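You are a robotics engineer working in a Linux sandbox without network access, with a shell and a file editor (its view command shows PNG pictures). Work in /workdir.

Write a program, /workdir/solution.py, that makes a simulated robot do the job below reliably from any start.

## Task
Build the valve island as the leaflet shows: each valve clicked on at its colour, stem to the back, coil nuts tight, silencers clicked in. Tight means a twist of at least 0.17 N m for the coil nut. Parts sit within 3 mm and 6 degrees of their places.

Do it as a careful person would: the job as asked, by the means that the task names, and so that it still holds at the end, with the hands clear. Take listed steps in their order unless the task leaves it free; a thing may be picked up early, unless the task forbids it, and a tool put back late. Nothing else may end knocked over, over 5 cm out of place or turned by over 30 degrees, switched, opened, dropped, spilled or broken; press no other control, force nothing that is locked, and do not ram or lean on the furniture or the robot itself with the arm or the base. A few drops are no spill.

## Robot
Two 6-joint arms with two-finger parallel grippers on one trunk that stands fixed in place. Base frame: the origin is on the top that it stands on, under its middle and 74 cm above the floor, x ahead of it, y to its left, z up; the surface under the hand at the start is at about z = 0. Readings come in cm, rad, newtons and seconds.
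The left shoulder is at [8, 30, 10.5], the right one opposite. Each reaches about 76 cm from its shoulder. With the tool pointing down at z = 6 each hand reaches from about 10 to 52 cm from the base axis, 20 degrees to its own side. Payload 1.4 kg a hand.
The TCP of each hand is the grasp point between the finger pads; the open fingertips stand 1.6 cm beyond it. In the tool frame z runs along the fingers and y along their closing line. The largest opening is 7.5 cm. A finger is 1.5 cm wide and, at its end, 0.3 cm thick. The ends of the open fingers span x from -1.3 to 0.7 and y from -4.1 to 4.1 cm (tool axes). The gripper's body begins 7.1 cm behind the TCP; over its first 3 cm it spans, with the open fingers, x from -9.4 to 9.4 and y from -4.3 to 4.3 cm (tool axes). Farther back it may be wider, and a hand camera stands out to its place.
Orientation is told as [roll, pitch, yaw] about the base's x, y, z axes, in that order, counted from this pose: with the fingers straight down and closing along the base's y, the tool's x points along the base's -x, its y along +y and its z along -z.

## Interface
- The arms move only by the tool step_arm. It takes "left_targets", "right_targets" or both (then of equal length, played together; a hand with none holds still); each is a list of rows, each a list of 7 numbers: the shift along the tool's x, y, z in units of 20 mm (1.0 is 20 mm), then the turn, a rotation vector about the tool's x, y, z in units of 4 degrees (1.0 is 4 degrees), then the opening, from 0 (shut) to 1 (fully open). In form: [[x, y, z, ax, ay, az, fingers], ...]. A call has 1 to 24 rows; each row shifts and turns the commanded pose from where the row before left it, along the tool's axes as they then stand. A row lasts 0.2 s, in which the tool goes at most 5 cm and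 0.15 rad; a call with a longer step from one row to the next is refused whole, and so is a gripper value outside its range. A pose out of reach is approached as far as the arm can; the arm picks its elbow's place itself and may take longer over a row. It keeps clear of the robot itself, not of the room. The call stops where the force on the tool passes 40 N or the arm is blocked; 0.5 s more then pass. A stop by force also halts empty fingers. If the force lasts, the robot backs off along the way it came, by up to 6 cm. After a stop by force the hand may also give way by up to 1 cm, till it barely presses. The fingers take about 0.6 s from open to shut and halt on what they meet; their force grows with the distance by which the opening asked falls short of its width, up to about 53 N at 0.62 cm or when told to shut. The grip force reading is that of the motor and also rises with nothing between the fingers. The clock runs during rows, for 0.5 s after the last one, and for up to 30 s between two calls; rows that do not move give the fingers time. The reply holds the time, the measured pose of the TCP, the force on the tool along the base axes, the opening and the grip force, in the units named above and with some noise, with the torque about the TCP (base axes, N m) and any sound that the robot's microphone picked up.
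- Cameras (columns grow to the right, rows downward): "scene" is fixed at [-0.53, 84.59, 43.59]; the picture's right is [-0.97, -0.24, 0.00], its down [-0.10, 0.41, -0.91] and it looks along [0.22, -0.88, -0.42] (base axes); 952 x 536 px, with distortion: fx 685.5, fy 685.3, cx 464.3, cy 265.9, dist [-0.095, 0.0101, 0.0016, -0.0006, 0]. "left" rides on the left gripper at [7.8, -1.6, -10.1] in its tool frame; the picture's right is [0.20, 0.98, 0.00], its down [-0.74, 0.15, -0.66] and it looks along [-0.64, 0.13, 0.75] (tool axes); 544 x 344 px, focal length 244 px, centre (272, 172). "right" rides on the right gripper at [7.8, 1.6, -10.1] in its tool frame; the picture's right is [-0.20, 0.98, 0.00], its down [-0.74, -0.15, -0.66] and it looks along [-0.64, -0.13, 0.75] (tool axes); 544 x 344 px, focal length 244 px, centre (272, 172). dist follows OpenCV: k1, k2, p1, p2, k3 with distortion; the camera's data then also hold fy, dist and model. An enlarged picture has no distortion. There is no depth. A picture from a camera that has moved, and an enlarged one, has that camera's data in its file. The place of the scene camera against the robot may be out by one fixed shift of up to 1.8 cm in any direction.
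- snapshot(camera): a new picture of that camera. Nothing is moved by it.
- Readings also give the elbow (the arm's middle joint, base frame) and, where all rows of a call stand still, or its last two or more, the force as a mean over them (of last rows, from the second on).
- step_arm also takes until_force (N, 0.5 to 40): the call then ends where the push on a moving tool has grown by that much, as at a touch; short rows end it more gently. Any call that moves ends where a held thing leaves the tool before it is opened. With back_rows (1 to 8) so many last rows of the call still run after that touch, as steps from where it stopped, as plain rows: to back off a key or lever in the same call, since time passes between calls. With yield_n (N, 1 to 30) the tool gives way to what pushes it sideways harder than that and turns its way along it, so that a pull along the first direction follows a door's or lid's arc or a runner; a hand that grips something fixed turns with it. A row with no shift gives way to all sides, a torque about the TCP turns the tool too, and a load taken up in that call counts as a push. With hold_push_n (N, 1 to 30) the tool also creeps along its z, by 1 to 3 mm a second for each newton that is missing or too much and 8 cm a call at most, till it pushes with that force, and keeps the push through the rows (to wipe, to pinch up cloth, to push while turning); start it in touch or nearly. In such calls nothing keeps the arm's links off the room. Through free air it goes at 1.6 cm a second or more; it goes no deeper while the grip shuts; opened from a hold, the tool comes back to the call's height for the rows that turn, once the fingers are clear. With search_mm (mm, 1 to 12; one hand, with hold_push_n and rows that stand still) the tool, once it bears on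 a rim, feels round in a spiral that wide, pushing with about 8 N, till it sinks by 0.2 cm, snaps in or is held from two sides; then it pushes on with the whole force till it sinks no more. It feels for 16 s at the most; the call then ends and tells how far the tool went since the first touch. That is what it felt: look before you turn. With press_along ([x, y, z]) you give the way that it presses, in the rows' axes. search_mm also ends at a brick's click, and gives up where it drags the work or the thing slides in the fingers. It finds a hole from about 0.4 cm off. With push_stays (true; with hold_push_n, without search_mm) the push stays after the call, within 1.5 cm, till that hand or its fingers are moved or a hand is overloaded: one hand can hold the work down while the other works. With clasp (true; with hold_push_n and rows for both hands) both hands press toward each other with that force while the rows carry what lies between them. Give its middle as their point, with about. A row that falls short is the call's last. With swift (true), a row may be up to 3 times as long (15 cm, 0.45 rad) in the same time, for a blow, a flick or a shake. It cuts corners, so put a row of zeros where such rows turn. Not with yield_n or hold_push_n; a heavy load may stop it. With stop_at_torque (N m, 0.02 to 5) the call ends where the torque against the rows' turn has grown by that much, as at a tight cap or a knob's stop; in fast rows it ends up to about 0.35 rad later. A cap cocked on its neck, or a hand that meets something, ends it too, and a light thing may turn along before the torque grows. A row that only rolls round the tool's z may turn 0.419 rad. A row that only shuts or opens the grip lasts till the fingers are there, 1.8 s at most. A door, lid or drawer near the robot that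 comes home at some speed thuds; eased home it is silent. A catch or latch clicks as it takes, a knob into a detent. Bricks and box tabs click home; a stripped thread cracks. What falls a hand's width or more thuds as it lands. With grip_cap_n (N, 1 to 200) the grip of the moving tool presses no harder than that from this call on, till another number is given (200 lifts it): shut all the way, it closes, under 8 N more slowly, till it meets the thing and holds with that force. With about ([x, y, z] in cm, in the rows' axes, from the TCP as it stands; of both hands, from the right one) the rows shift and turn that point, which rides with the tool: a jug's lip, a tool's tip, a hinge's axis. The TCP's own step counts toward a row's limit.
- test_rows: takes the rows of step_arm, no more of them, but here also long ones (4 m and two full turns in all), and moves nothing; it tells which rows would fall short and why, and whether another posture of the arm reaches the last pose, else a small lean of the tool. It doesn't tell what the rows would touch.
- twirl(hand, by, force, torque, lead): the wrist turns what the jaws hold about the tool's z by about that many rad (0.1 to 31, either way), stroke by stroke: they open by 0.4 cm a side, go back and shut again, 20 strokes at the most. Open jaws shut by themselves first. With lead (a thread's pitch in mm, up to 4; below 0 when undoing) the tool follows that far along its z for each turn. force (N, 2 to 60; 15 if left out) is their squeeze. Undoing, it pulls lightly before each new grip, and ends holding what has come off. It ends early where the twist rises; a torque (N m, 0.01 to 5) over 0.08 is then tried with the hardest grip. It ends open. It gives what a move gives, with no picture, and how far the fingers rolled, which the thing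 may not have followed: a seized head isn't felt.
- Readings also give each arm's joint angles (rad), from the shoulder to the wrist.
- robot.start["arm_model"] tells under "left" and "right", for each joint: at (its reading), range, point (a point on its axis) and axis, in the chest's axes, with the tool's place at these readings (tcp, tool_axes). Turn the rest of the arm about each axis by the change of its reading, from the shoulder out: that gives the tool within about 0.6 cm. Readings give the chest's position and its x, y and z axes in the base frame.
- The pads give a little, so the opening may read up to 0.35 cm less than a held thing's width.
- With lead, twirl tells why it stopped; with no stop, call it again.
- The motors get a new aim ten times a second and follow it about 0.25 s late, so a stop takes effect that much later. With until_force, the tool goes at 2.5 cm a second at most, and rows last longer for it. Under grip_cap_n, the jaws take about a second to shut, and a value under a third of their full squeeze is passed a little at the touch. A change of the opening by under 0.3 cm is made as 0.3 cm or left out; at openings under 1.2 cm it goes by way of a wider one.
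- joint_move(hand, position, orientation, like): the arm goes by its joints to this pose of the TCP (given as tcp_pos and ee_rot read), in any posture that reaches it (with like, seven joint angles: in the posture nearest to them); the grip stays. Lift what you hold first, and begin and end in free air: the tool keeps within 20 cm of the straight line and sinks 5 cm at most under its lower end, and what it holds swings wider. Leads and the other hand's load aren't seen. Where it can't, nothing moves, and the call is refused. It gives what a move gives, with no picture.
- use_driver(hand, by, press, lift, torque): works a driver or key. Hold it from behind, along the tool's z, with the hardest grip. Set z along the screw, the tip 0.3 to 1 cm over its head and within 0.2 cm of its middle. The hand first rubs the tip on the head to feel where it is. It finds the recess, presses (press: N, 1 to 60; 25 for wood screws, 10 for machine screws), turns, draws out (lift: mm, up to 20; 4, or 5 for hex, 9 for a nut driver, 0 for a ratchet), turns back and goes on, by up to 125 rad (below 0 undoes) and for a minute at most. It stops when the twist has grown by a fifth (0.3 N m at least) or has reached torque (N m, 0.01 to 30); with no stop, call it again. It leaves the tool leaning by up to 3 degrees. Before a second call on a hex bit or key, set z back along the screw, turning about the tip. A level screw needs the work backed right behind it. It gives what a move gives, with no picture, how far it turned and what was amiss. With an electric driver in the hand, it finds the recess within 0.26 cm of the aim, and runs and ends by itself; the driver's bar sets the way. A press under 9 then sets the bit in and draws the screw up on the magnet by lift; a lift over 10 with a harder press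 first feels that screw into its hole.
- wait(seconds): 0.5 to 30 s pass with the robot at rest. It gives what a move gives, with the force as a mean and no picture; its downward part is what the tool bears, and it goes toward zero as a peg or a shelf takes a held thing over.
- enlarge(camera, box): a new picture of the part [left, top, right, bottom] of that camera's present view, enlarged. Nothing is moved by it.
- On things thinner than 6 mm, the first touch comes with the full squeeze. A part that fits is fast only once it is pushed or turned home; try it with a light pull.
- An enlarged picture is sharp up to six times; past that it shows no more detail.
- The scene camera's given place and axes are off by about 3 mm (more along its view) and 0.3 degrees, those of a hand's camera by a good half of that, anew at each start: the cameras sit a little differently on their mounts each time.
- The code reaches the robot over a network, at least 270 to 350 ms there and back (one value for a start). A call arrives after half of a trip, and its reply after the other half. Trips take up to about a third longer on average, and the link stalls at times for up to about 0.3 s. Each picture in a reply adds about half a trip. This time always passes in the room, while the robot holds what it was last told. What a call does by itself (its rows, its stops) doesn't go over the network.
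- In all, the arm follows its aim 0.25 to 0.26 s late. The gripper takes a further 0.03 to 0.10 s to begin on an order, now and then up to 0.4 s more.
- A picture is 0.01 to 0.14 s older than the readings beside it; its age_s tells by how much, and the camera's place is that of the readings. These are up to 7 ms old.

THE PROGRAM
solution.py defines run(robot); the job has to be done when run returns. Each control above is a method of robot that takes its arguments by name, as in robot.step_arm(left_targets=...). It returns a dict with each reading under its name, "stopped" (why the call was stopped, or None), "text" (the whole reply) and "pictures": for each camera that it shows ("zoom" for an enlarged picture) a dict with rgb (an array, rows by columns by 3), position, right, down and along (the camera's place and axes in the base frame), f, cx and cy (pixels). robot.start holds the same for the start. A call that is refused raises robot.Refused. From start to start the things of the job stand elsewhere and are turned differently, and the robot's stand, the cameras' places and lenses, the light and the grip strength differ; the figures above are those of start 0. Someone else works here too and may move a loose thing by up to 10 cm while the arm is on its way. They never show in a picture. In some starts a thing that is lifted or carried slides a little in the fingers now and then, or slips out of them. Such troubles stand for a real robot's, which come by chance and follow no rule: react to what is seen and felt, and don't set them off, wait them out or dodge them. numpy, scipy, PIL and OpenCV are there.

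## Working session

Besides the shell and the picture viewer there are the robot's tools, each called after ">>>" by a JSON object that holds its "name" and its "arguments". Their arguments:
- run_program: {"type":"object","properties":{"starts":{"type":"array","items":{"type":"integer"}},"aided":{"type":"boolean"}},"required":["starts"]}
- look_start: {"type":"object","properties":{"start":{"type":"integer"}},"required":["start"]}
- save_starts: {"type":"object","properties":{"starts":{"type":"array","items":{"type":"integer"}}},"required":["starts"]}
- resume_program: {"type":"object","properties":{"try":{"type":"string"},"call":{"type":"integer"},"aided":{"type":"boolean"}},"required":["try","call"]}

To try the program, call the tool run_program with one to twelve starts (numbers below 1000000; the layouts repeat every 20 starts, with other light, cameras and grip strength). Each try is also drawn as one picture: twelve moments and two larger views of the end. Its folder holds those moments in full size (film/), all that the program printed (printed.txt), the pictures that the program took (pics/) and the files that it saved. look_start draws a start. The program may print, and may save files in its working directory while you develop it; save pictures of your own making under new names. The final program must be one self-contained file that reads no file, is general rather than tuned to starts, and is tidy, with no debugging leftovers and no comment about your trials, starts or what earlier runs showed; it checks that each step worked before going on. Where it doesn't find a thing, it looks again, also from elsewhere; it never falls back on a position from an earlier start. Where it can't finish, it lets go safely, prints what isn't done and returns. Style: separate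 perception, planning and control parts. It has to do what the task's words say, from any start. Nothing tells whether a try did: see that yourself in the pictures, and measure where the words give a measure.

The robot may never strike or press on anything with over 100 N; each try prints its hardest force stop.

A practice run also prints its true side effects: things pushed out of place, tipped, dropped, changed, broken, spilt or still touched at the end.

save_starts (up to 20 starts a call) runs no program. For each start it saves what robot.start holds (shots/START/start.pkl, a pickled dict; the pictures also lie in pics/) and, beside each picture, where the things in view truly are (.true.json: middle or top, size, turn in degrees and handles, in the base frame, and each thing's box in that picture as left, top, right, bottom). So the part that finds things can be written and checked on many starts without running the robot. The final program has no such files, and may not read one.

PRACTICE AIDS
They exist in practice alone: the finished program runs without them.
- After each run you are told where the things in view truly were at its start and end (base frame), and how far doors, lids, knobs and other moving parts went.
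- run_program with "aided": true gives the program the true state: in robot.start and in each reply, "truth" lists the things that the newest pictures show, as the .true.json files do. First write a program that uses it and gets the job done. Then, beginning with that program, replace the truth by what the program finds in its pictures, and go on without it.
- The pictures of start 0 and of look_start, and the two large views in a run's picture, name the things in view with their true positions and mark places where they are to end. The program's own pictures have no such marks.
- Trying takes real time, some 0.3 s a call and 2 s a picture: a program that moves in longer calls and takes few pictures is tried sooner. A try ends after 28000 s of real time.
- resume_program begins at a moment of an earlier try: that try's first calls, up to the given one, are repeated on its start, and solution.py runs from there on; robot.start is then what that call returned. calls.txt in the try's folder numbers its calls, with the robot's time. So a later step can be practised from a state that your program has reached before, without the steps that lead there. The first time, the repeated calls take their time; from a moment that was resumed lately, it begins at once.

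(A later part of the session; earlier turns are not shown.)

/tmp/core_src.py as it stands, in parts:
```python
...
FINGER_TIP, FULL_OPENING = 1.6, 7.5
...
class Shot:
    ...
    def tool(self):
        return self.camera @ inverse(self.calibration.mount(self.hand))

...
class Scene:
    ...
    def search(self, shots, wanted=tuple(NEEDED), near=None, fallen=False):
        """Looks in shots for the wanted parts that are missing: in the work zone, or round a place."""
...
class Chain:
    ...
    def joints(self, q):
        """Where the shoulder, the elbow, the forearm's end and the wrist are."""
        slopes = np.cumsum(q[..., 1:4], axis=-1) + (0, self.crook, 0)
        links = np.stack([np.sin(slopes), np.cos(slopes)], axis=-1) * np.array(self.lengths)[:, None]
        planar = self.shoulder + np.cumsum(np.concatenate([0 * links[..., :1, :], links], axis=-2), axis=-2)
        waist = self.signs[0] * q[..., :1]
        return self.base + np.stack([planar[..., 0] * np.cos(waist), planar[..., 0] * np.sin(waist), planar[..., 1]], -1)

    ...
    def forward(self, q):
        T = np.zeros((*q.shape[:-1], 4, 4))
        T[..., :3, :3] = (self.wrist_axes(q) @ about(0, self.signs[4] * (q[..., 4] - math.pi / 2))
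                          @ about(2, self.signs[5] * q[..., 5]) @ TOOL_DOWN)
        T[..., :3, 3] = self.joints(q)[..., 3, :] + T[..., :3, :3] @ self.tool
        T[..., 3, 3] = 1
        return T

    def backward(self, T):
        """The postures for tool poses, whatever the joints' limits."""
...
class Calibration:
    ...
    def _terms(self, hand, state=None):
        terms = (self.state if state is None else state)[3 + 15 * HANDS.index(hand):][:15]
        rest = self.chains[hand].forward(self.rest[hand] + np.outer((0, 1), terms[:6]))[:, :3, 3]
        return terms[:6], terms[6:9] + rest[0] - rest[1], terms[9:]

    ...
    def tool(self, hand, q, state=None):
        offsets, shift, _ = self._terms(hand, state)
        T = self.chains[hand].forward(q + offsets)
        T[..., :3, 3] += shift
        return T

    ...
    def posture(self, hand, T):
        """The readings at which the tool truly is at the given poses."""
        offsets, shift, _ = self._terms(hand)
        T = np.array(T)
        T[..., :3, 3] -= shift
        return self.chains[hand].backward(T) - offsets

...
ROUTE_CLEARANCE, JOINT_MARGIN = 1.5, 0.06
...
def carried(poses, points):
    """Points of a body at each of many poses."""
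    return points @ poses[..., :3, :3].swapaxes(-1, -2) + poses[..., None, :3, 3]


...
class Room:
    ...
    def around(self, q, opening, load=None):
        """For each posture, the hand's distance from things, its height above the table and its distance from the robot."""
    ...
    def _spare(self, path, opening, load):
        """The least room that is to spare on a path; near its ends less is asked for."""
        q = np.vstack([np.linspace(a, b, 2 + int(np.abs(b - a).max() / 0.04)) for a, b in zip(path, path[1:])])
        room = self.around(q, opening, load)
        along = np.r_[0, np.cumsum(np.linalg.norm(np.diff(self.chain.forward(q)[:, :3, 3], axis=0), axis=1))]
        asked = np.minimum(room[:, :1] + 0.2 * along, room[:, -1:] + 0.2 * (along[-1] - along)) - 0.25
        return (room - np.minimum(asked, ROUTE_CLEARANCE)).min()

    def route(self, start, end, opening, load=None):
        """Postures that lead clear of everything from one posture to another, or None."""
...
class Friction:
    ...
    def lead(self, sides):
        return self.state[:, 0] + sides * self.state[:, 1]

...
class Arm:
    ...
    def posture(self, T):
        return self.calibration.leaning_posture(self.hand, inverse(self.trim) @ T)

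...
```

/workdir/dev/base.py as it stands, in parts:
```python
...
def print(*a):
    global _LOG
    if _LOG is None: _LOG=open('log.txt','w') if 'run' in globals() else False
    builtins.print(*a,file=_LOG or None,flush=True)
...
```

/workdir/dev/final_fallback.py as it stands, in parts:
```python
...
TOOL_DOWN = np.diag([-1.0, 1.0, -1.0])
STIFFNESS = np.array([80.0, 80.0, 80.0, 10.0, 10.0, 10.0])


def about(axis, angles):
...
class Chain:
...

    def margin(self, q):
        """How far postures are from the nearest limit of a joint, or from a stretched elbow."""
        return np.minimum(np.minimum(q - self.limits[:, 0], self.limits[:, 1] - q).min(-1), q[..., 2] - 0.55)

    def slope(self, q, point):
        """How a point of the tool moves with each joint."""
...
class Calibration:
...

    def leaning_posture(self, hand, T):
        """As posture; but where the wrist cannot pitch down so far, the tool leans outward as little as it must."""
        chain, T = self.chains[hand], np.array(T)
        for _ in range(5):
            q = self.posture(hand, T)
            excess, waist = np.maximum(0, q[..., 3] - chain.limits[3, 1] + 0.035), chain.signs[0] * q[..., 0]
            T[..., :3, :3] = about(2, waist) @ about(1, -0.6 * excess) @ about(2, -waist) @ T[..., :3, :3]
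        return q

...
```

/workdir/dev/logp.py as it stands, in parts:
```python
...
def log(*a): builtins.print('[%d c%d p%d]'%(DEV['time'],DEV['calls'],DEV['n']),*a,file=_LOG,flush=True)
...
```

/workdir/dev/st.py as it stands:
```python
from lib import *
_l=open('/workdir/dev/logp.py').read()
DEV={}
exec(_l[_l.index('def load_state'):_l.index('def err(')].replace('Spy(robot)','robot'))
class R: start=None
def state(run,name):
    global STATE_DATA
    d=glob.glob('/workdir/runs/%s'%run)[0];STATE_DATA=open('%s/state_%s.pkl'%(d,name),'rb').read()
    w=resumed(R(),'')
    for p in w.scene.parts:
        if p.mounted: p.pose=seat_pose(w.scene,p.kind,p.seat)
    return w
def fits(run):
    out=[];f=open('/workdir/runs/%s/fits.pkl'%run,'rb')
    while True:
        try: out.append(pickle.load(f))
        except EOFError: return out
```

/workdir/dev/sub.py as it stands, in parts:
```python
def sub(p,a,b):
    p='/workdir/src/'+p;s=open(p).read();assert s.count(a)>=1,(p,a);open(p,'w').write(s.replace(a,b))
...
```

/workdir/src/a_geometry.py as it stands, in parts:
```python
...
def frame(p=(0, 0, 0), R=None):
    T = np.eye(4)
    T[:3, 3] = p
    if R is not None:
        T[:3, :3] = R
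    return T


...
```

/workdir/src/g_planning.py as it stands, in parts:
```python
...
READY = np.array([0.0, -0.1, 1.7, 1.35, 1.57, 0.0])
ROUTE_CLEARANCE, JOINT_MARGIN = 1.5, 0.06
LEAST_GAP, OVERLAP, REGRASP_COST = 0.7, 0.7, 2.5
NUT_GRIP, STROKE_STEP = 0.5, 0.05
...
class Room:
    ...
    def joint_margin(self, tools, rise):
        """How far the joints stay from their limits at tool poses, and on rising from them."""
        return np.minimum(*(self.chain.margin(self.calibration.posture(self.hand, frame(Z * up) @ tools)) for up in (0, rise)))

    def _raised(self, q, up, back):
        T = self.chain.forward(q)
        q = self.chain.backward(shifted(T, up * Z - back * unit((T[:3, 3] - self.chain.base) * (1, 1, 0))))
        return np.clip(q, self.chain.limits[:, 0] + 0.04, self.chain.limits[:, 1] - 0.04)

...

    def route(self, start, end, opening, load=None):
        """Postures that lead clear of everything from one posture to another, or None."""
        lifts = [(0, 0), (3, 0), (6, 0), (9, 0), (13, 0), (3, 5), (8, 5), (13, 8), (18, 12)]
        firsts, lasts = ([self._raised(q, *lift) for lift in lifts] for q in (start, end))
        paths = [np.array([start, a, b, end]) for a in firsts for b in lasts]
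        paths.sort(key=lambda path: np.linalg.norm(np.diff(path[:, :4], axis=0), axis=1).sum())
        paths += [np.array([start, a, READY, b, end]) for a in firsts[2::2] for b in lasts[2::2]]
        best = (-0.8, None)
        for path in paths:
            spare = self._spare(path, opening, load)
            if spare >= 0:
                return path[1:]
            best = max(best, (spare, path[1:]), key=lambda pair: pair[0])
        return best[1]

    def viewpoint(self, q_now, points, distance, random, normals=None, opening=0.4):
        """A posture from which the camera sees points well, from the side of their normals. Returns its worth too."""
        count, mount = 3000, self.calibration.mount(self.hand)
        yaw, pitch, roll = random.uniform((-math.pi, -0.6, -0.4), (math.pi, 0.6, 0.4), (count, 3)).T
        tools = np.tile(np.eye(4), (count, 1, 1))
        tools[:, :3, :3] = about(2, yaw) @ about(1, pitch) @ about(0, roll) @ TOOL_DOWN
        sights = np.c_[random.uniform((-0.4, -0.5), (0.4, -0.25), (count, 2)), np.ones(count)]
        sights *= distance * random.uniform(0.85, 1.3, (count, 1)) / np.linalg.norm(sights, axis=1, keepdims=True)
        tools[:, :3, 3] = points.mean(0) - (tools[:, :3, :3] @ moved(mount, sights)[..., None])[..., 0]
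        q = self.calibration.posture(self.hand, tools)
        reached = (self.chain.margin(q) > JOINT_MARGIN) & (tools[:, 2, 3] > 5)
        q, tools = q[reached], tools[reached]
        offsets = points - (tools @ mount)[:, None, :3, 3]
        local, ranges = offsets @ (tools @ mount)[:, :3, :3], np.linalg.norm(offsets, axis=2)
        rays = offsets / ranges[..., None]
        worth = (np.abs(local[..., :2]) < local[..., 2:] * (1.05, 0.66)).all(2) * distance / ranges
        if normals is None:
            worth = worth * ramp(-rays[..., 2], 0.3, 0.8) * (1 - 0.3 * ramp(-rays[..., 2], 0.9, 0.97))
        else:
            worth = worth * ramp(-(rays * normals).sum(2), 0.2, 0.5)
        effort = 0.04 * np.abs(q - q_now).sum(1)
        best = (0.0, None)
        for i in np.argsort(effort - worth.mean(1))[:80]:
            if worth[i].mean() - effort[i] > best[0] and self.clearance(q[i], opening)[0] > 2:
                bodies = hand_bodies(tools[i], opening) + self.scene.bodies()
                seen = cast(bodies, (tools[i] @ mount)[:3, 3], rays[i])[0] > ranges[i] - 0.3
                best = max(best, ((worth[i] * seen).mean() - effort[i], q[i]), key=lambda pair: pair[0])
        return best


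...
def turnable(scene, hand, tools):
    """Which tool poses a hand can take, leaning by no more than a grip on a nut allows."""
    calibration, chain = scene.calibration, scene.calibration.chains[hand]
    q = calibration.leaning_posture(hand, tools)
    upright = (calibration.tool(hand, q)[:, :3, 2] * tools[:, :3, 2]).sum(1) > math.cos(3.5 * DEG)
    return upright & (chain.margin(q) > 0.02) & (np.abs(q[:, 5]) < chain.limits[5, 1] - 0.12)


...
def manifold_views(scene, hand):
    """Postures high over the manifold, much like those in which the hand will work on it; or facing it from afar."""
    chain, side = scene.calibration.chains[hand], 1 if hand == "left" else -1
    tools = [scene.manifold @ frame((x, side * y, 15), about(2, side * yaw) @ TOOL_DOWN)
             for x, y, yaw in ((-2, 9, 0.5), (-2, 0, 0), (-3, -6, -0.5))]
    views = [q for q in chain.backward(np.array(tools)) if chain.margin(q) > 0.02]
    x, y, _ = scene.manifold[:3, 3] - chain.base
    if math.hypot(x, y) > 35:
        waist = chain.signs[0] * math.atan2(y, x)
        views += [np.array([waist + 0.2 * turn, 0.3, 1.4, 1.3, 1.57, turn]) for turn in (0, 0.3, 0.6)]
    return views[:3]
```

```bash
cd /workdir/dev; cat > h8.py <<'P'
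from rp import *
w=state('041_start32','survey');cal=w.calibration
np.set_printoptions(linewidth=200,precision=0)
import re
D=[]
for run in ('046','044','043','042'):
  for l in open('/workdir/runs/%s_start32/log.txt'%run):
    m=re.search(r' q \[(.*?)\].*lead \[(.*?)\].*',l)
    if not m or 'grip' in l: continue
    q=np.array(m[1].split(),float)/1000;lead=np.array(m[2].split(),float)/1000
    if lead[3]<.028: continue
    h='right' if re.search(r'pos \[ *[\d.]+ +-',l) else 'left';c=cal.chains[h]
    off,shift,_=cal._terms(h)
    t=c.backward(cal.tool(h,q))
    e=1e-3;T=c.forward(q+e*off);T[:3,3]+=e*shift;lin=q+(c.backward(T)-q)/e
    D.append((q,lead,off[1:4].sum(),lin[3]-q[3]))
    print(run,h,q[1:4]*1000,lead[3]*1000//1,'exact',t[1:4]*1000,'lin',lin[1:4]*1000)
q=np.array([d[0] for d in D]);a=np.array([d[2] for d in D]);lin=np.array([d[3] for d in D]);n=38
np.set_printoptions(precision=3)
for name,A in (('lin',np.c_[lin*0+1,lin]),('sum',np.c_[lin*0+1,a*(q[:,1]-q[:,2]*0.5)]),('se',np.c_[lin*0+1,a,a*q[:,1],a*q[:,2]]),('se/',np.c_[lin*0+1,a*q[:,1],a/np.sin(q[:,2]-.24)])):
    x=np.linalg.lstsq(A[:n],q[:n,3],rcond=None)[0];r=q[:,3]-A@x;print(name,x,r[:n].std(),(r[n:]*1000).round())
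P
python h8.py
```

```text
046 left [ 276. 1699. 1504.] 29.0 exact [ 351. 1624. 1586.] lin [ 351. 1627. 1583.]
046 left [ 457. 1395. 1488.] 45.0 exact [ 539. 1296. 1587.] lin [ 537. 1301. 1583.]
046 left [ 646. 1384. 1472.] 61.0 exact [ 730. 1266. 1588.] lin [ 728. 1273. 1583.]
046 left [ 293. 1150. 1495.] 38.0 exact [ 373. 1067. 1580.] lin [ 370. 1073. 1576.]
046 left [ 579. 1136. 1471.] 62.0 exact [ 674. 1005. 1588.] lin [ 670. 1016. 1582.]
046 left [ 752. 1132. 1463.] 70.0 exact [ 852.  979. 1597.] lin [ 847.  993. 1590.]
046 left [ 386. 1002. 1488.] 45.0 exact [ 476.  895. 1587.] lin [ 471.  906. 1581.]
046 left [ 667.  984. 1459.] 74.0 exact [ 779.  817. 1596.] lin [ 770.  837. 1585.]
046 left [ 801. 1001. 1451.] 82.0 exact [ 918.  814. 1603.] lin [ 907.  837. 1590.]
046 left [ 508.  846. 1468.] 64.0 exact [ 620.  690. 1594.] lin [ 609.  714. 1581.]
046 left [ 743.  819. 1451.] 82.0 exact [ 890.  579. 1626.] lin [ 865.  631. 1599.]
046 left [ 880.  869. 1440.] 93.0 exact [1025.  623. 1623.] lin [1002.  671. 1598.]
046 left [ 570.  717. 1453.] 76.0 exact [ 717.  488. 1617.] lin [ 688.  548. 1586.]
046 left [ 789.  777. 1431.] 102.0 exact [ 958.  490. 1631.] lin [ 920.  569. 1590.]
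046 left [ 925.  779. 1424.] 103.0 exact [1114.  442. 1654.] lin [1063.  548. 1599.]
046 left [ 619.  666. 1447.] 86.0 exact [ 816.  333. 1665.] lin [ 751.  468. 1595.]
046 left [ 851.  635. 1412.] 121.0 exact [1072.  240. 1667.] lin [1018.  352. 1609.]
046 left [ 984.  659. 1398.] 135.0 exact [1212.  240. 1670.] lin [1148.  372. 1603.]
046 right [ 443. 1390. 1499.] 34.0 exact [ 514. 1311. 1578.] lin [ 513. 1315. 1575.]
046 right [ 629. 1389. 1489.] 44.0 exact [ 707. 1286. 1585.] lin [ 705. 1291. 1581.]
046 right [ 288. 1155. 1500.] 33.0 exact [ 354. 1094. 1565.] lin [ 352. 1099. 1562.]
046 right [ 590. 1134. 1485.] 48.0 exact [ 672. 1027. 1580.] lin [ 669. 1035. 1576.]
046 right [ 742. 1151. 1476.] 57.0 exact [ 833. 1019. 1588.] lin [ 828. 1029. 1582.]
046 right [ 390.  996. 1491.] 42.0 exact [ 463.  917. 1568.] lin [ 460.  924. 1563.]
046 right [ 665.  998. 1472.] 61.0 exact [ 758.  867. 1581.] lin [ 752.  880. 1573.]
046 right [ 798. 1011. 1466.] 67.0 exact [ 901.  852. 1592.] lin [ 894.  869. 1583.]
046 right [ 491.  849. 1479.] 49.0 exact [ 578.  739. 1572.] lin [ 572.  753. 1565.]
046 right [ 749.  825. 1462.] 66.0 exact [ 858.  658. 1591.] lin [ 845.  684. 1577.]
046 right [ 860.  822. 1460.] 73.0 exact [ 967.  650. 1595.] lin [ 954.  678. 1580.]
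046 right [ 565.  768. 1463.] 70.0 exact [ 667.  625. 1575.] lin [ 656.  648. 1562.]
046 right [ 792.  724. 1445.] 88.0 exact [ 928.  501. 1603.] lin [ 902.  555. 1574.]
046 right [ 934.  756. 1449.] 84.0 exact [1063.  537. 1609.] lin [1040.  586. 1584.]
046 right [ 617.  640. 1443.] 90.0 exact [ 758.  418. 1595.] lin [ 726.  484. 1561.]
046 right [ 848.  636. 1420.] 113.0 exact [1068.  240. 1667.] lin [ 977.  426. 1571.]
046 right [ 973.  659. 1433.] 100.0 exact [1200.  240. 1696.] lin [1097.  451. 1587.]
044 left [ 504.  886. 1472.] 38.0 exact [ 610.  741. 1593.] lin [ 602.  760. 1583.]
044 left [ 611.  705. 1447.] 63.0 exact [ 771.  447. 1627.] lin [ 735.  522. 1588.]
044 left [ 644.  625. 1399.] 31.0 exact [ 866.  240. 1644.] lin [ 786.  405. 1559.]
044 left [ 645.  603. 1427.] 83.0 exact [ 856.  240. 1661.] lin [ 792.  373. 1592.]
044 left [ 702.  472. 1380.] 50.0 exact [ 849.  240. 1547.] lin [ 912.  112. 1612.]
044 left [ 715.  474. 1386.] 124.0 exact [ 863.  240. 1554.] lin [ 927.  110. 1620.]
044 right [ 661.  602. 1440.] 65.0 exact [ 836.  306. 1632.] lin [ 775.  432. 1567.]
044 right [ 692.  470. 1392.] 32.0 exact [ 835.  240. 1551.] lin [ 845.  221. 1560.]
044 right [ 717.  525. 1407.] 98.0 exact [ 886.  240. 1594.] lin [ 857.  301. 1563.]
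043 left [ 735.  531. 1384.] 66.0 exact [ 909.  240. 1582.] lin [ 921.  218. 1593.]
043 left [ 775.  485. 1393.] 117.0 exact [ 926.  240. 1568.] lin [ 995.  102. 1638.]
043 left [1023.  562. 1359.] 42.0 exact [1204.  240. 1581.] lin [1238.  172. 1616.]
043 left [1027.  608. 1375.] 36.0 exact [1230.  240. 1622.] lin [1221.  261. 1611.]
043 left [1019.  560. 1350.] 72.0 exact [1199.  240. 1571.] lin [1235.  169. 1607.]
043 left [1040.  521. 1313.] 120.0 exact [1201.  240. 1514.] lin [1283.   74. 1599.]
043 left [1053.  523. 1327.] 116.0 exact [1215.  240. 1530.] lin [1296.   75. 1614.]
043 left [1059.  517. 1337.] 116.0 exact [1218.  240. 1537.] lin [1308.   58. 1630.]
042 left [ 998.  628. 1367.] 47.0 exact [1211.  240. 1623.] lin [1181.  303. 1591.]
042 left [1061.  504. 1317.] 216.0 exact [1213.  240. 1510.] lin [1320.   23. 1621.]
042 left [1034.  643. 1340.] 138.0 exact [1253.  240. 1605.] lin [1215.  321. 1564.]
042 left [1035.  633. 1370.] 72.0 exact [1249.  240. 1630.] lin [1219.  303. 1597.]
042 left [1044.  629. 1381.] 62.0 exact [1256.  240. 1639.] lin [1231.  294. 1611.]
042 left [1037.  637. 1373.] 70.0 exact [1253.  240. 1635.] lin [1220.  310. 1599.]
042 left [1035.  628. 1370.] 73.0 exact [1247.  240. 1627.] lin [1221.  295. 1599.]
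042 left [1082.  477. 1285.] 248.0 exact [1221.  240. 1465.] lin [1369.  -62. 1619.]
lin [ 1.553 -0.764] 0.00882434258654604 [  0.   4.  12. -16. -33. -27.  -9.  28.   3.   2.  -6. -21.  -7.   8. -15.  -4. -42.  -9.   4.  -7.  -8. -13.]
sum [ 1.475 -1.089] 0.012181762638767638 [ -17.  -53.  -46.   -7.  -48.  -33.  -49.  -34.  -50.  -35.  -59.  -92.  -77.  -66.  -47.  -86.  -71.  -41.  -29.  -38.  -41. -115.]
se [ 1.56  -1.353 -0.921  0.682] 0.010021443289409723 [  -8.  -43.  -36.  -11.  -51.  -37.  -40.  -25.  -45.  -31.  -54.  -87.  -72.  -62.  -42.  -81.  -67.  -37.  -25.  -34.  -37. -110.]
se/ [ 1.56  -0.872 -0.422] 0.00623277995946127 [ 11.  21.  26.   5.   5.  -3.  -3.  31. -19. -15. -27. -48. -34. -21. -30. -35. -58. -26. -13. -23. -25. -50.]
```

```bash
cd /workdir; grep -n "STATE\|TROUBLE\|STOPPED" runs/041_start29/log.txt | cut -c1-150; awk '/STATE p11/{f=1} f' runs/041_start29/log.txt | cut -c1-200 | head -150
```

```text
2:[135 c52 p18] STATE survey
11:[199 c77 p23] STATE p1
20:[242 c103 p28] STATE p2
29:[299 c136 p33] STATE p3
48:[428 c204 p43]    STOPPED step_arm stopped in row 5 (left hand): the force on the tool passed its limit at 40 N (the readings are from after the st
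50:[428 c204 p43] TROUBLE the left arm was stopped: stopped in row 5 (left hand): the force on the tool passed its limit at 40 N (the readings are fro
63:[470 c230 p47] STATE p4
81:[573 c285 p55] STATE p5
92:[673 c337 p62]    STOPPED step_arm stopped in row 7 (right hand): the held thing left the tool; the commanded pose is now the measured one
93:[673 c337 p62] TROUBLE the right arm was stopped: stopped in row 7 (right hand): the held thing left the tool; the commanded pose is now the measur
112:[770 c390 p70] STATE p6
121:[834 c424 p75] STATE p7
130:[878 c451 p80] STATE p8
139:[937 c482 p85] STATE p9
182:[1253 c594 p94] STATE p10
223:[1586 c706 p103] STATE p11
275:[1983 c857 p117]    STOPPED step_arm stopped in row 19 (right hand): the held thing left the tool; the commanded pose is now the measured one
276:[1983 c857 p117] TROUBLE the right arm was stopped: stopped in row 19 (right hand): the held thing left the tool; the commanded pose is now the me
286:[2042 c890 p124]    STOPPED step_arm stopped in row 8 (right hand): the held thing left the tool; the commanded pose is now the measured one
287:[2042 c890 p124] TROUBLE the right arm was stopped: stopped in row 8 (right hand): the held thing left the tool; the commanded pose is now the mea
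289:[2048 c895 p125] TROUBLE a coil nut is not on its stem
305:[2149 c950 p140] TROUBLE a coil nut was not found
313:[2195 c973 p146] TROUBLE the coil nut is not where it was
329:[2301 c1029 p161] TROUBLE a coil nut was not found
345:[2415 c1088 p176] TROUBLE a coil nut was not found
361:[2540 c1149 p191] TROUBLE a coil nut was not found
[1586 c706 p103] STATE p11
[1598 c710 p104] take coil nut right shift [0.2  0.07 0.06] tilt 0 open 4.4 q 0.75 TRUTH [15.4, 16.1, 0.7] yaw -77.0 tilt 0 err [0.08 0.03 0.  ] -> -5.8
[1610 c718 p104]   at grasp [-0.22 -0.34 -0.04] width 2.12 2.4 57.0
[1612 c720 p105]   grip q 0.90 share 0.93 [-0.08 -0.05 -0.32 -0.17  0.65 -0.  ]
[1618 c723 p106]   grip q 0.89 share 0.92 [ 0.01  0.01 -0.02 -0.24  0.43  0.  ]
[1625 c728 p107]   grip q 0.89 share 0.92 [ 0.01  0.01  0.   -0.08  0.08  0.  ]
[1625 c728 p107]   over [-0.02  0.02  0.66  0.07  0.94 -0.  ] TRUTH [30.2, -8.0, 10.1] yaw -52.0 tilt 0 err [ 0.06 -0.04  0.01]
[1633 c732 p107]   entered [ 0.07 -0.04  0.52 -0.16  0.06  0.  ] [1.8, 1.3, 10.0]
[1640 c736 p108]   grip q 0.86 share 0.94 [-0.01  0.   -0.02  0.02  1.89 -0.  ]
[1640 c736 p108]   started 33 [ 0.06 -0.13  0.58] TRUTH [30.3, -8.2, 10.0] yaw -143.0 tilt 2 err [0.03 0.   0.03]
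[1646 c740 p109]   off seat coil nut q 0.78 0.77 share 1.00 [ 0.08 -0.01  0.61  0.19  0.5   0.03] TRUTH [30.3, -8.1, 10.0] yaw -143.0 tilt 1 err [0.05 0.04 0.06]
[1673 c748 p110]    twist 0.08 False 0.63 lead 0.033 2.16 [ 0.16 -0.14  0.69]
[1677 c749 p110]    twist 0.06 False 0.91 lead 0.035 2.16 [-0.03 -0.26  0.58]
[1699 c755 p110]    twist 0.07 False 1.27 lead 0.031 2.16 [ 0.02 -0.13  0.93]
[1703 c756 p110]    twist 0.05 False 1.55 lead 0.039 2.16 [-0.04 -0.23  0.81]
[1724 c761 p110]    twist 0.05 False 1.92 lead 0.033 2.16 [-0.   -0.12  0.88]
[1729 c762 p110]    twist 0.06 False 2.20 lead 0.033 2.16 [-0.03 -0.2   0.81]
[1750 c767 p110]    twist 0.05 False 2.56 lead 0.033 2.14 [ 0.13 -0.08  0.74]
[1754 c768 p110]    twist 0.09 False 2.84 lead 0.034 2.14 [-0.04 -0.26  0.66]
[1775 c773 p110]    twist 0.08 False 3.21 lead 0.030 2.16 [ 0.04 -0.14  0.76]
[1779 c774 p110]    twist 0.11 False 3.49 lead 0.032 2.16 [-0.08 -0.16  0.66]
[1800 c779 p110]    twist 0.07 False 3.85 lead 0.030 2.14 [ 0.2  -0.07  0.55]
[1805 c780 p110]    twist 0.05 False 4.13 lead 0.029 2.14 [-0.04 -0.3   0.44]
[1826 c785 p110]    twist 0.06 False 4.50 lead 0.028 2.14 [ 0.14 -0.16  0.56]
[1830 c786 p110]    twist 0.07 False 4.77 lead 0.027 2.14 [-0.04 -0.3   0.48]
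[1858 c795 p110]    twist 0.11 False 5.14 lead 0.025 2.14 [ 0.2  -0.16  0.45]
[1862 c796 p110]    twist 0.11 False 5.42 lead 0.036 2.14 [ 0.01 -0.39  0.33]
[1887 c805 p110]    twist 0.07 False 5.51 lead 0.019 2.14 [-0.1  -0.11  0.05]
[1890 c806 p110]    twist 0.06 False 5.61 lead 0.020 2.14 [-0.06 -0.1   0.05]
[1892 c807 p110]    twist 0.10 False 5.71 lead 0.022 2.14 [ 0.09 -0.15  0.03]
[1894 c808 p110]    twist 0.06 False 5.80 lead 0.020 2.14 [ 0.17 -0.2   0.  ]
[1897 c809 p110]    twist 0.06 False 5.90 lead 0.020 2.14 [ 0.13 -0.28 -0.03]
[1899 c810 p110]    twist 0.07 False 5.99 lead 0.021 2.14 [ 0.13 -0.45 -0.06]
[1902 c811 p110]    twist 0.08 False 6.06 lead 0.025 2.14 [-0.06 -0.37 -0.08]
[1926 c820 p110]    twist 0.09 False 6.16 lead 0.020 2.14 [-0.17  0.   -0.02]
[1928 c821 p110]    twist 0.22 True 6.25 lead 0.039 2.14 [-0.03 -0.03  0.02]
[1931 c823 p110]    twist 0.25 True 6.26 lead 0.035 2.12 [-0.05 -0.02  0.01]
[1932 c824 p110]    twist 0.27 True 6.27 lead 0.035 2.12 [-0.01 -0.02  0.01]
[1933 c825 p110]    twist 0.26 True 6.28 lead 0.037 2.12 [-0.05 -0.02  0.01]
[1935 c826 p110]    twist 0.30 True 6.29 lead 0.040 2.12 [ 0.01 -0.04  0.01]
[1936 c827 p110]    twist 0.35 True 6.29 lead 0.044 2.12 [-0.03 -0.04  0.  ]
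[1937 c828 p110]    twist 0.29 True 6.30 lead 0.045 2.12 [ 0.02 -0.07  0.01]
[1938 c829 p110]    twist 0.33 True 6.31 lead 0.046 2.12 [ 0.02 -0.07  0.01]
[1940 c830 p110]    twist 0.35 True 6.32 lead 0.046 2.12 [-0.02 -0.04 -0.01]
[1941 c831 p110]    twist 0.33 True 6.33 lead 0.048 2.12 [ 0.03 -0.07 -0.01]
[1942 c832 p110]    twist 0.38 True 6.33 lead 0.049 2.12 [ 0.02 -0.08 -0.  ]
[1944 c833 p110]    twist 0.41 True 6.34 lead 0.048 2.12 [ 0.03 -0.05 -0.01]
[1949 c836 p110] tighten right 82 True [0.   0.   0.18 0.2  0.19 0.23 0.28 0.22 0.26 0.28 0.26 0.31 0.34] 6.342324482212027
[1949 c837 p111]   off seat coil nut q 0.87 0.87 share 1.00 [-0.02  0.    0.02 -0.07  0.01  0.01] TRUTH [30.2, -8.0, 9.5] yaw -97.0 tilt 0 err [ 0.04 -0.05 -0.03]
[1949 c838 p112]   off seat coil q 0.29 0.48 share 0.42 [ 0.12  0.35 -0.58 -1.52  1.74  4.91] TRUTH [30.2, -8.1, 7.4] yaw -66.0 tilt 0 err [ 0.22  0.43 -0.58]
[1956 c843 p114]   off seat coil q 0.39 0.38 share 0.53 [ 0.05 -0.03  0.25  0.31  0.19  9.37] TRUTH [30.2, -8.1, 7.4] yaw -66.0 tilt 0 err [0.1  0.02 0.25]
[1961 c847 p116]   off seat coil q 0.25 0.32 share 0.35 [ 0.17  0.38 -0.11 -1.69  0.58  4.32] TRUTH [30.2, -8.1, 7.4] yaw -66.0 tilt 0 err [ 0.22  0.48 -0.12]
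[1983 c857 p117]    STOPPED step_arm stopped in row 19 (right hand): the held thing left the tool; the commanded pose is now the measured one
[1983 c857 p117] TROUBLE the right arm was stopped: stopped in row 19 (right hand): the held thing left the tool; the commanded pose is now the measured one
[1988 c862 p118]   off seat coil nut q 0.77 0.78 share 1.00 [-0.1   0.06  0.14  0.21 -1.13 -0.73] TRUTH [30.0, -8.0, 9.5] yaw -95.0 tilt 2 err [0.12 0.01 0.09]
[2007 c869 p119]    twist 0.15 False 6.44 lead 0.017 2.29 [ 0.1  -0.09  0.69]
[2010 c870 p119]    twist 0.33 True 6.53 lead 0.047 2.27 [0.02 0.27 0.71]
[2012 c872 p119]    twist 0.50 True 6.54 lead 0.065 2.27 [0.06 0.14 0.71]
[2014 c873 p119]    twist 0.44 True 6.55 lead 0.053 2.27 [0.08 0.31 0.71]
[2019 c876 p119] tighten right 82 True [0.   0.   0.38 0.32] 6.549225908231491
[2019 c877 p120]   off seat coil nut q 0.81 0.82 share 1.00 [-0.05  0.04  0.2  -1.07 -0.76 -0.08] TRUTH [30.1, -7.8, 9.6] yaw -97.0 tilt 2 err [ 0.07 -0.18  0.05]
[2019 c878 p121]   off seat coil q 0.33 0.54 share 0.46 [ 0.01  0.06 -0.21 -1.27  0.29 24.03] TRUTH [30.1, -7.9, 7.5] yaw -66.0 tilt 2 err [ 0.14 -0.05 -0.31]
[2025 c882 p123]   off seat coil q 0.21 0.74 share 0.48 [ 0.1   0.03 -0.13 -1.25 -1.42 24.08] TRUTH [30.1, -7.9, 7.5] yaw -66.0 tilt 2 err [ 0.19 -0.09 -0.23]
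[2042 c890 p124]    STOPPED step_arm stopped in row 8 (right hand): the held thing left the tool; the commanded pose is now the measured one
[2042 c890 p124] TROUBLE the right arm was stopped: stopped in row 8 (right hand): the held thing left the tool; the commanded pose is now the measured one
[2048 c895 p125]   off seat coil nut q 0.24 0.74 share 1.00 [-0.23  0.74  0.44 -6.94 -2.21  0.05] TRUTH [30.0, -7.2, 9.7] yaw -96.0 tilt 8 err [-0.02 -0.02  0.18]
[2048 c895 p125] TROUBLE a coil nut is not on its stem
[2052 c898 p126] find coil nut [29.98 -7.22  0.  ] 1 1
[2056 c901 p127] find coil nut [29.98  1.78  0.  ] 1 1
[2061 c904 p128] find coil nut [ 29.98 -16.22   0.  ] 1 1
[2066 c907 p129] find coil nut [38.98 -7.22  0.  ] 1 1
[2071 c910 p130] find coil nut [20.98 -7.22  0.  ] 1 1
[2076 c913 p131] find coil nut [44.25 -2.28  0.  ] 1 1
[2083 c916 p132] find coil nut [22.25 -2.21  0.  ] 1 1
[2095 c921 p133] find coil nut [44.32 17.72  0.  ] 1 1
[2100 c924 p134] find coil nut [22.32 17.79  0.  ] 1 1
[2113 c930 p135] find coil nut [ 44.18 -22.28   0.  ] 1 1
[2118 c933 p136] find coil nut [ 22.18 -22.21   0.  ] 1 1
[2131 c939 p137] find coil nut [44.36 30.72  0.  ] 1 1
[2136 c942 p138] find coil nut [22.36 30.79  0.  ] 1 1
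[2144 c947 p139] find coil nut [ 44.13 -35.28   0.  ] 1 1
[2149 c950 p140] find coil nut [ 22.13 -35.21   0.  ] 1 1
[2149 c950 p140] TROUBLE a coil nut was not found
[2155 c953 p141] find coil nut [29.98 -7.22  0.  ] 1 1
[2165 c958 p142] find coil nut [29.98  1.78  0.  ] 1 1
[2170 c961 p143] find coil nut [ 29.98 -16.22   0.  ] 1 1
[2175 c964 p144] find coil nut [38.98 -7.22  0.  ] 1 1
[2179 c967 p145] find coil nut [20.98 -7.22  0.  ] 1 0
[2195 c973 p146] leaning 0.00 0.00 [-1.46 -0.02  0.  ]
[2195 c973 p146] locate failed 0.00 1.00 [35.37 -1.51  0.65] TRUTH [30.2, -2.2, 9.4] yaw -40.0 tilt 0 err [ 5.17  0.69 -8.75]
[2195 c973 p146] TROUBLE the coil nut is not where it was
[2199 c976 p147] find coil nut [35.37 -1.51  0.  ] 1 1
[2205 c979 p148] find coil nut [35.37  7.49  0.  ] 1 1
[2210 c982 p149] find coil nut [ 35.37 -10.51   0.  ] 1 1
[2215 c985 p150] find coil nut [44.37 -1.51  0.  ] 1 1
[2219 c988 p151] find coil nut [26.37 -1.51  0.  ] 1 1
[2224 c991 p152] find coil nut [44.25 -2.26  0.  ] 1 1
[2231 c994 p153] find coil nut [22.25 -2.2   0.  ] 1 1
[2245 c1000 p154] find coil nut [44.3  17.74  0.  ] 1 1
[2249 c1003 p155] find coil nut [22.3 17.8  0. ] 1 1
[2264 c1009 p156] find coil nut [ 44.2  -22.26   0.  ] 1 1
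[2268 c1012 p157] find coil nut [ 22.2 -22.2   0. ] 1 1
[2283 c1018 p158] find coil nut [44.33 30.74  0.  ] 1 1
[2288 c1021 p159] find coil nut [22.33 30.8   0.  ] 1 1
[2296 c1026 p160] find coil nut [ 44.16 -35.26   0.  ] 1 1
[2301 c1029 p161] find coil nut [ 22.16 -35.2    0.  ] 1 1
[2301 c1029 p161] TROUBLE a coil nut was not found
[2312 c1034 p162] find coil nut [35.37 -1.51  0.  ] 1 1
[2316 c1037 p163] find coil nut [35.37  7.49  0.  ] 1 1
[2328 c1042 p164] find coil nut [ 35.37 -10.51   0.  ] 1 1
[2332 c1045 p165] find coil nut [44.37 -1.51  0.  ] 1 1
[2338 c1048 p166] find coil nut [26.37 -1.51  0.  ] 1 1
[2344 c1051 p167] find coil nut [44.26 -2.26  0.  ] 1 1
[2350 c1054 p168] find coil nut [22.26 -2.21  0.  ] 1 1
[2360 c1059 p169] find coil nut [44.31 17.74  0.  ] 1 1
[2365 c1062 p170] find coil nut [22.31 17.79  0.  ] 1 1
[2378 c1068 p171] find coil nut [ 44.21 -22.26   0.  ] 1 1
[2383 c1071 p172] find coil nut [ 22.21 -22.21   0.  ] 1 1
[2397 c1077 p173] find coil nut [44.34 30.74  0.  ] 1 1
[2402 c1080 p174] find coil nut [22.34 30.79  0.  ] 1 1
[2410 c1085 p175] find coil nut [ 44.17 -35.26   0.  ] 1 1
[2415 c1088 p176] find coil nut [ 22.17 -35.21   0.  ] 1 1
[2415 c1088 p176] TROUBLE a coil nut was not found
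[2426 c1093 p177] find coil nut [35.37 -1.51  0.  ] 1 1
[2430 c1096 p178] find coil nut [35.37  7.49  0.  ] 1 1
[2434 c1099 p179] find coil nut [ 35.37 -10.51   0.  ] 1 1
[2439 c1102 p180] find coil nut [44.37 -1.51  0.  ] 1 1
[2457 c1108 p181] find coil nut [26.37 -1.51  0.  ] 1 1
[2463 c1111 p182] find coil nut [44.25 -2.25  0.  ] 1 1
[2470 c1114 p183] find coil nut [22.25 -2.19  0.  ] 1 1
[2482 c1119 p184] find coil nut [44.3  17.75  0.  ] 1 1
[2488 c1122 p185] find coil nut [22.3  17.81  0.  ] 1 1
[2505 c1129 p186] find coil nut [ 44.2  -22.25   0.  ] 1 1
[2510 c1132 p187] find coil nut [ 22.2  -22.19   0.  ] 1 1
[2524 c1138 p188] find coil nut [44.33 30.75  0.  ] 1 1
[2528 c1141 p189] find coil nut [22.33 30.81  0.  ] 1 1
[2537 c1146 p190] find coil nut [ 44.17 -35.25   0.  ] 1 1
[2540 c1149 p191] find coil nut [ 22.17 -35.19   0.  ] 1 1
[2540 c1149 p191] TROUBLE a coil nut was not found
[2545 c1151 p191] END real 1276 s cpu 123
```

```bash
cd /workdir; cp -r src /tmp/src_before_ctx; cat dev/sub.py; cat > /tmp/p1.py <<'P'
import sys;sys.path.insert(0,'/workdir/dev')
from sub import *
f='f_kinematics'
sub(f,'''STIFFNESS = np.array([80.0, 80.0, 80.0, 10.0, 10.0, 10.0])
''','''STIFFNESS = np.array([80.0, 80.0, 80.0, 10.0, 10.0, 10.0])
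WRIST_STOP, STRETCHED = math.pi / 2, 0.55
''')
sub(f,'''    def margin(self, q):
        """How far postures are from the nearest limit of a joint, or from a stretched elbow."""
        return np.minimum(np.minimum(q - self.limits[:, 0], self.limits[:, 1] - q).min(-1), q[..., 2] - 0.55)

''','')
sub(f,'''    def leaning_posture(self, hand, T):
''','''    def play(self, hand, q):
        """How much farther the elbow can stretch, and the wrist pitch down, by their readings and by their true angles.

        The two differ the more, the more the arm is stretched.
        """
        chain, (offsets, shift, _) = self.chains[hand], self._terms(hand)
        upper, fore = np.moveaxis(np.diff(chain.joints(q)[..., :3, :], axis=-2) @ shift, -1, 0)
        span = chain.lengths[0] * chain.lengths[1] * np.sin(np.maximum(q[..., 2] + chain.crook, 0.1))
        elbow, wrist = q[..., 2] + offsets[2] - (upper + fore) / span, q[..., 3] + offsets[3] + upper / span
        return np.minimum(q[..., 2], elbow + 0.1) - STRETCHED, np.minimum(chain.limits[3, 1] - q[..., 3], WRIST_STOP - wrist)

    def margin(self, hand, q):
        """How far postures are from the nearest limit of a joint, or from a stretched elbow."""
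        low, high = self.chains[hand].limits.T
        return np.min([np.minimum(q - low, high - q).min(-1), *self.play(hand, q)], axis=0)

    def leaning_posture(self, hand, T):
''')
sub(f,"excess, waist = np.maximum(0, q[..., 3] - chain.limits[3, 1] + 0.035), chain.signs[0] * q[..., 0]",
      "excess, waist = np.maximum(0, 0.035 - self.play(hand, q)[1]), chain.signs[0] * q[..., 0]")
f='g_planning'
sub(f,"ROUTE_CLEARANCE, JOINT_MARGIN = 1.5, 0.06\n","""JOINT_MARGIN = 0.06
HAND_MARKS = np.array([(0, 0, FINGER_TIP), (-9, 0, -7), (8, 0, -11)])
""")
sub(f,"""        return np.minimum(*(self.chain.margin(self.calibration.posture(self.hand, frame(Z * up) @ tools)) for up in (0, rise)))
""","""        postures = (self.calibration.posture(self.hand, frame(Z * up) @ tools) for up in (0, rise))
        return np.minimum(*(self.calibration.margin(self.hand, q) for q in postures))
""")
span(f,"        return np.clip(q, self.chain.limits[:, 0] + 0.04","    def route(self, start",'''        q = np.clip(q, self.chain.limits[:, 0] + 0.04, self.chain.limits[:, 1] - 0.04)
        q[3] -= max(0, 0.04 - self.calibration.play(self.hand, q)[1])
        return q

    def _lack(self, path, opening, load):
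        """How much room a path lacks, summed along it; infinite if it comes too close anywhere.

        What is asked for, from things, the table and the robot, grows as the hand moves sideways from the path's ends.
        """
        q = np.vstack([np.linspace(a, b, 2 + int(np.abs(b - a).max() / 0.04)) for a, b in zip(path, path[1:])])
        room, marks = self.around(q, opening, load), carried(self.chain.forward(q), HAND_MARKS)[..., :2]
        asked = np.array([[2.5], [2.0], [1.5]])
        for end in (0, -1):
            away = np.linalg.norm(marks - marks[end], axis=2).max(1)
            asked = np.minimum(asked, room[:, [end]] - 0.25 + np.outer((0.5, 0.3, 0.1), away))
        return np.inf if (room < np.minimum(asked, 1.3) - 0.6).any() else (np.maximum(0, asked - room) ** 2).sum()

''')
sub(f,'''        best = (-0.8, None)
        for path in paths:
            spare = self._spare(path, opening, load)
            if spare >= 0:
                return path[1:]
            best = max(best, (spare, path[1:]), key=lambda pair: pair[0])
        return best[1]
''','''        best = (np.inf, None)
        for path in paths:
            best = min(best, (self._lack(path, opening, load), path[1:]), key=lambda pair: pair[0])
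            if best[0] < 0.05:
                break
        return best[1]
''')
sub(f,"reached = (self.chain.margin(q) > JOINT_MARGIN)","reached = (self.calibration.margin(self.hand, q) > JOINT_MARGIN)")
sub(f,"return upright & (chain.margin(q) > 0.02)","return upright & (calibration.margin(hand, q) > 0.02)")
sub(f,"if chain.margin(q) > 0.02]","if scene.calibration.margin(hand, q) > 0.02]")
P
python /tmp/p1.py; grep -n "margin(" src/*.py | cut -c1-160; sed -n 1,40p src/a_geometry.py; cat dev/t4.py dev/t5.py dev/lib.py
```

```text
def sub(p,a,b):
    p='/workdir/src/'+p;s=open(p).read();assert s.count(a)>=1,(p,a);open(p,'w').write(s.replace(a,b))
def span(p,a,z,b):
    """replace from marker a up to (not including) marker z"""
    p='/workdir/src/'+p;s=open(p).read();i=s.index(a);j=len(s) if z is None else s.index(z,i+1);open(p,'w').write(s[:i]+b+s[j:])
src/f_kinematics.py:84:    def margin(self, q):
src/g_planning.py:92:    def joint_margin(self, tools, rise):
src/g_planning.py:94:        return np.minimum(*(self.chain.margin(self.calibration.posture(self.hand, frame(Z * up) @ tools)) for up in (0, rise)))
src/g_planning.py:134:        reached = (self.chain.margin(q) > JOINT_MARGIN) & (tools[:, 2, 3] > 5)
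src/g_planning.py:238:            margin = self.rooms[hand].joint_margin(tools, places[0].rise)
src/g_planning.py:341:        if room.joint_margin(put, 4) > 0 and room.around(q[None], FULL_OPENING)[::2].min() > 0:
src/g_planning.py:351:    if room.joint_margin(put, move.place.rise) < JOINT_MARGIN / 3 or (clearances < (-0.1, -0.35, -0.9)).any():
src/g_planning.py:383:    return upright & (chain.margin(q) > 0.02) & (np.abs(q[:, 5]) < chain.limits[5, 1] - 0.12)
src/g_planning.py:409:    return tools[np.argmax(worth + 40 * np.minimum(room.joint_margin(tools, move.place.rise), JOINT_MARGIN))]
src/g_planning.py:417:        worth = np.minimum(room.joint_margin(tools, 5), 0.3 * room.clearance(scene.calibration.posture(hand, tools), opening))
src/g_planning.py:433:    views = [q for q in chain.backward(np.array(tools)) if chain.margin(q) > 0.02]
src/i_skills.py:268:        least = min(0, room.joint_margin(arm.pose, 0))
src/i_skills.py:269:        if room.joint_margin(arm.pose, 3.5) >= least:
src/i_skills.py:274:            if room.joint_margin(shifted(arm.pose, shift), 0) >= least:
"""Builds the valve island: gaskets, valves, coils, coil nuts and silencers, in the leaflet's order.

The file has these parts: geometry, models of the things, perception, the arms' kinematics,
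planning, control and the job itself. Lengths are in cm, angles in rad; a pose is a 4 x 4 matrix.
"""
import collections
import contextlib
import functools
import itertools
import math
import re

import cv2
import numpy as np
from scipy import ndimage
from scipy.spatial import ConvexHull

# ======================================================================================
# Geometry
# ======================================================================================

X, Y, Z = np.eye(3)
CROSS = np.vstack([np.eye(3), -np.eye(3)])
DEG = math.pi / 180
SHINY = {"metal": ("mirror", "deck"), "black plastic": ("black", "sheen")}


def unit(v):
    return v / (np.linalg.norm(v) + 1e-12)


def wrap(angle):
    return (angle + math.pi) % (2 * math.pi) - math.pi


def rotation(vector):
    return cv2.Rodrigues(np.array(vector, float))[0]


def rotvec(R):
from lib import *
def load(run):
    f=open(run+'/fits.pkl','rb');o=[]
    while True:
        try: o.append(pickle.load(f))
        except EOFError: return o
class S(Shot):
    def __init__(s,d):
        pic=dict(d['pic']);pic['rgb']=cv2.imdecode(pic['rgb'],1);s.view=View(pic,d['balance']);s._c=d['camera'];s._t=d['tool'];s.width=d['width']
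    camera=property(lambda s:s._c);tool=property(lambda s:s._t)
KN={k.name:k for k in NEEDED}
def others(d,s):
    o=[(KN[n].shape,p) for n,p in d['parts'] if not(n==d['name'] and np.linalg.norm(moved(p,KN[n].body)-moved(d['pose'],KN[n].body))<1.6)]
    return s.hand_bodies()+o+[(manifold_shape(d['colours']),d['manifold']),(TABLE,np.eye(4))]
if __name__=='__main__':
  for r,n in((6,111),(8,100),(8,103),(8,110),(11,112)):
    d=[d for d in load('../runs/031_start%d'%r) if d['n']==n][-1];s=S(d)
    c=Colours(s.view.sample(s.pixels(moved(d['pose'],[(0,0,5),(0,0,4)]))[None]));print(r,n,c.hue,c.value,c.chroma)
from t4 import *
rng=np.random.default_rng(0);out={}
for run in sorted(glob.glob('../runs/031_start[468]')+['../runs/031_start11']):
    for i,d in enumerate(load(run)):
        if d['name'] not in KN: continue
        if d['name']!='silencer' and i%3: continue
        s=S(d);k=KN[d['name']]
        f=fit_part(s,k.shape,d['pose'],spread(.25,3*DEG),others(d,s))
        out[run[-7:],i]=(d['name'],d['n'],f.quality,f.pose)
pickle.dump(out,open('/tmp/%s.pkl'%sys.argv[1],'wb'))
if len(sys.argv)>2:
    old=pickle.load(open('/tmp/%s.pkl'%sys.argv[2],'rb'))
    for n in KN:
        K=[k for k in out if out[k][0]==n];a=np.array([old[k][2] for k in K]);b=np.array([out[k][2] for k in K]);sh=[np.linalg.norm((out[k][3]-old[k][3])[:3,3]) for k in K]
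        if K: print(n,len(K),np.percentile(a,[0,10,50]).round(2),np.percentile(b,[0,10,50]).round(2),np.percentile(sh,[50,90,100]).round(2))
    print([(k[0][-2:],out[k][1],round(old[k][2],2),round(out[k][2],2)) for k in out if out[k][0]=='silencer' and min(old[k][2],out[k][2])<.62])
import glob,os,pickle,sys,time,json
_src=''.join(open(f).read() for f in sorted(glob.glob('/workdir/src/[a-y]_*.py')))
def show(*a): pass
def log(*a): pass
def truth_of(*a): return ''
open('/tmp/core_src.py','w').write(_src)
exec(compile(_src,'/tmp/core_src.py','exec'))
np.set_printoptions(precision=3,suppress=True,linewidth=170)
def rpose(r,h):
    a=r[h+'_ee_rot'];return frame(r[h+'_tcp_pos'],rotation(Z*a[2])@rotation(Y*a[1])@rotation(X*a[0])@np.diag([-1.,1,-1]))
def rcam(p):
    U,_,V=np.linalg.svd(np.c_[p['right'],p['down'],p['along']]);return frame(p['position'],U@V)
def draw(view,fits,s=1,img=None,flip=True):
    im=np.clip(view.rgb*view.balance,0,255).astype(np.uint8)[:,:,::-1].copy() if img is None else img
    if s!=1 and img is None: im=cv2.resize(im,None,fx=s,fy=s,interpolation=cv2.INTER_CUBIC)
    for f in fits:
        e=f.edges
        if e is None: continue
        px=view.project(moved(inverse(e.camera)@f.pose,e.points));w=e.nearest(e.linearised(f.pose)[0],1.5)[1]
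        for p,k in zip(px,w): cv2.circle(im,(int((p[0]*s-.5)*16),int((p[1]*s-.5)*16)),12,(0,255,0) if k>.4 else (255,0,255),-1,cv2.LINE_AA,4)
    return im[::-1,::-1].copy() if flip else im
def sheet(ims,cols,out='/workdir/v/a.png'):
    H=max(i.shape[0] for i in ims);W=max(i.shape[1] for i in ims)
    ims=[cv2.copyMakeBorder(i,0,H-i.shape[0],0,W-i.shape[1],cv2.BORDER_CONSTANT) for i in ims]
    while len(ims)%cols: ims.append(np.zeros_like(ims[0]))
    cv2.imwrite(out,np.vstack([np.hstack(ims[i:i+cols]) for i in range(0,len(ims),cols)]))
def label(im,t): cv2.putText(im,t,(3,14),0,.5,(0,0,0),3);cv2.putText(im,t,(3,14),0,.5,(255,255,255),1);return im
def load_survey(path):
    d=pickle.load(open(path,'rb'))
    for s in d['shots']: s['pic']['rgb']=cv2.imdecode(s['pic']['rgb'],1)
    return dTraceback (most recent call last):
  File "/tmp/p1.py", line 4, in <module>
    sub(f,'''STIFFNESS = np.array([80.0, 80.0, 80.0, 10.0, 10.0, 10.0])
    ~~~^^^^^^^^^^^^^^^^^^^^^^^^^^^^^^^^^^^^^^^^^^^^^^^^^^^^^^^^^^^^^^^^
    ''','''STIFFNESS = np.array([80.0, 80.0, 80.0, 10.0, 10.0, 10.0])
    ^^^^^^^^^^^^^^^^^^^^^^^^^^^^^^^^^^^^^^^^^^^^^^^^^^^^^^^^^^^^^^^^^
    WRIST_STOP, STRETCHED = math.pi / 2, 0.55
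    ^^^^^^^^^^^^^^^^^^^^^^^^^^^^^^^^^^^^^^^^^
    ''')
    ^^^^
  File "/workdir/dev/sub.py", line 2, in sub
    p='/workdir/src/'+p;s=open(p).read();assert s.count(a)>=1,(p,a);open(p,'w').write(s.replace(a,b))
                          ~~~~^^^
FileNotFoundError: [Errno 2] No such file or directory: '/workdir/src/f_kinematics'
```

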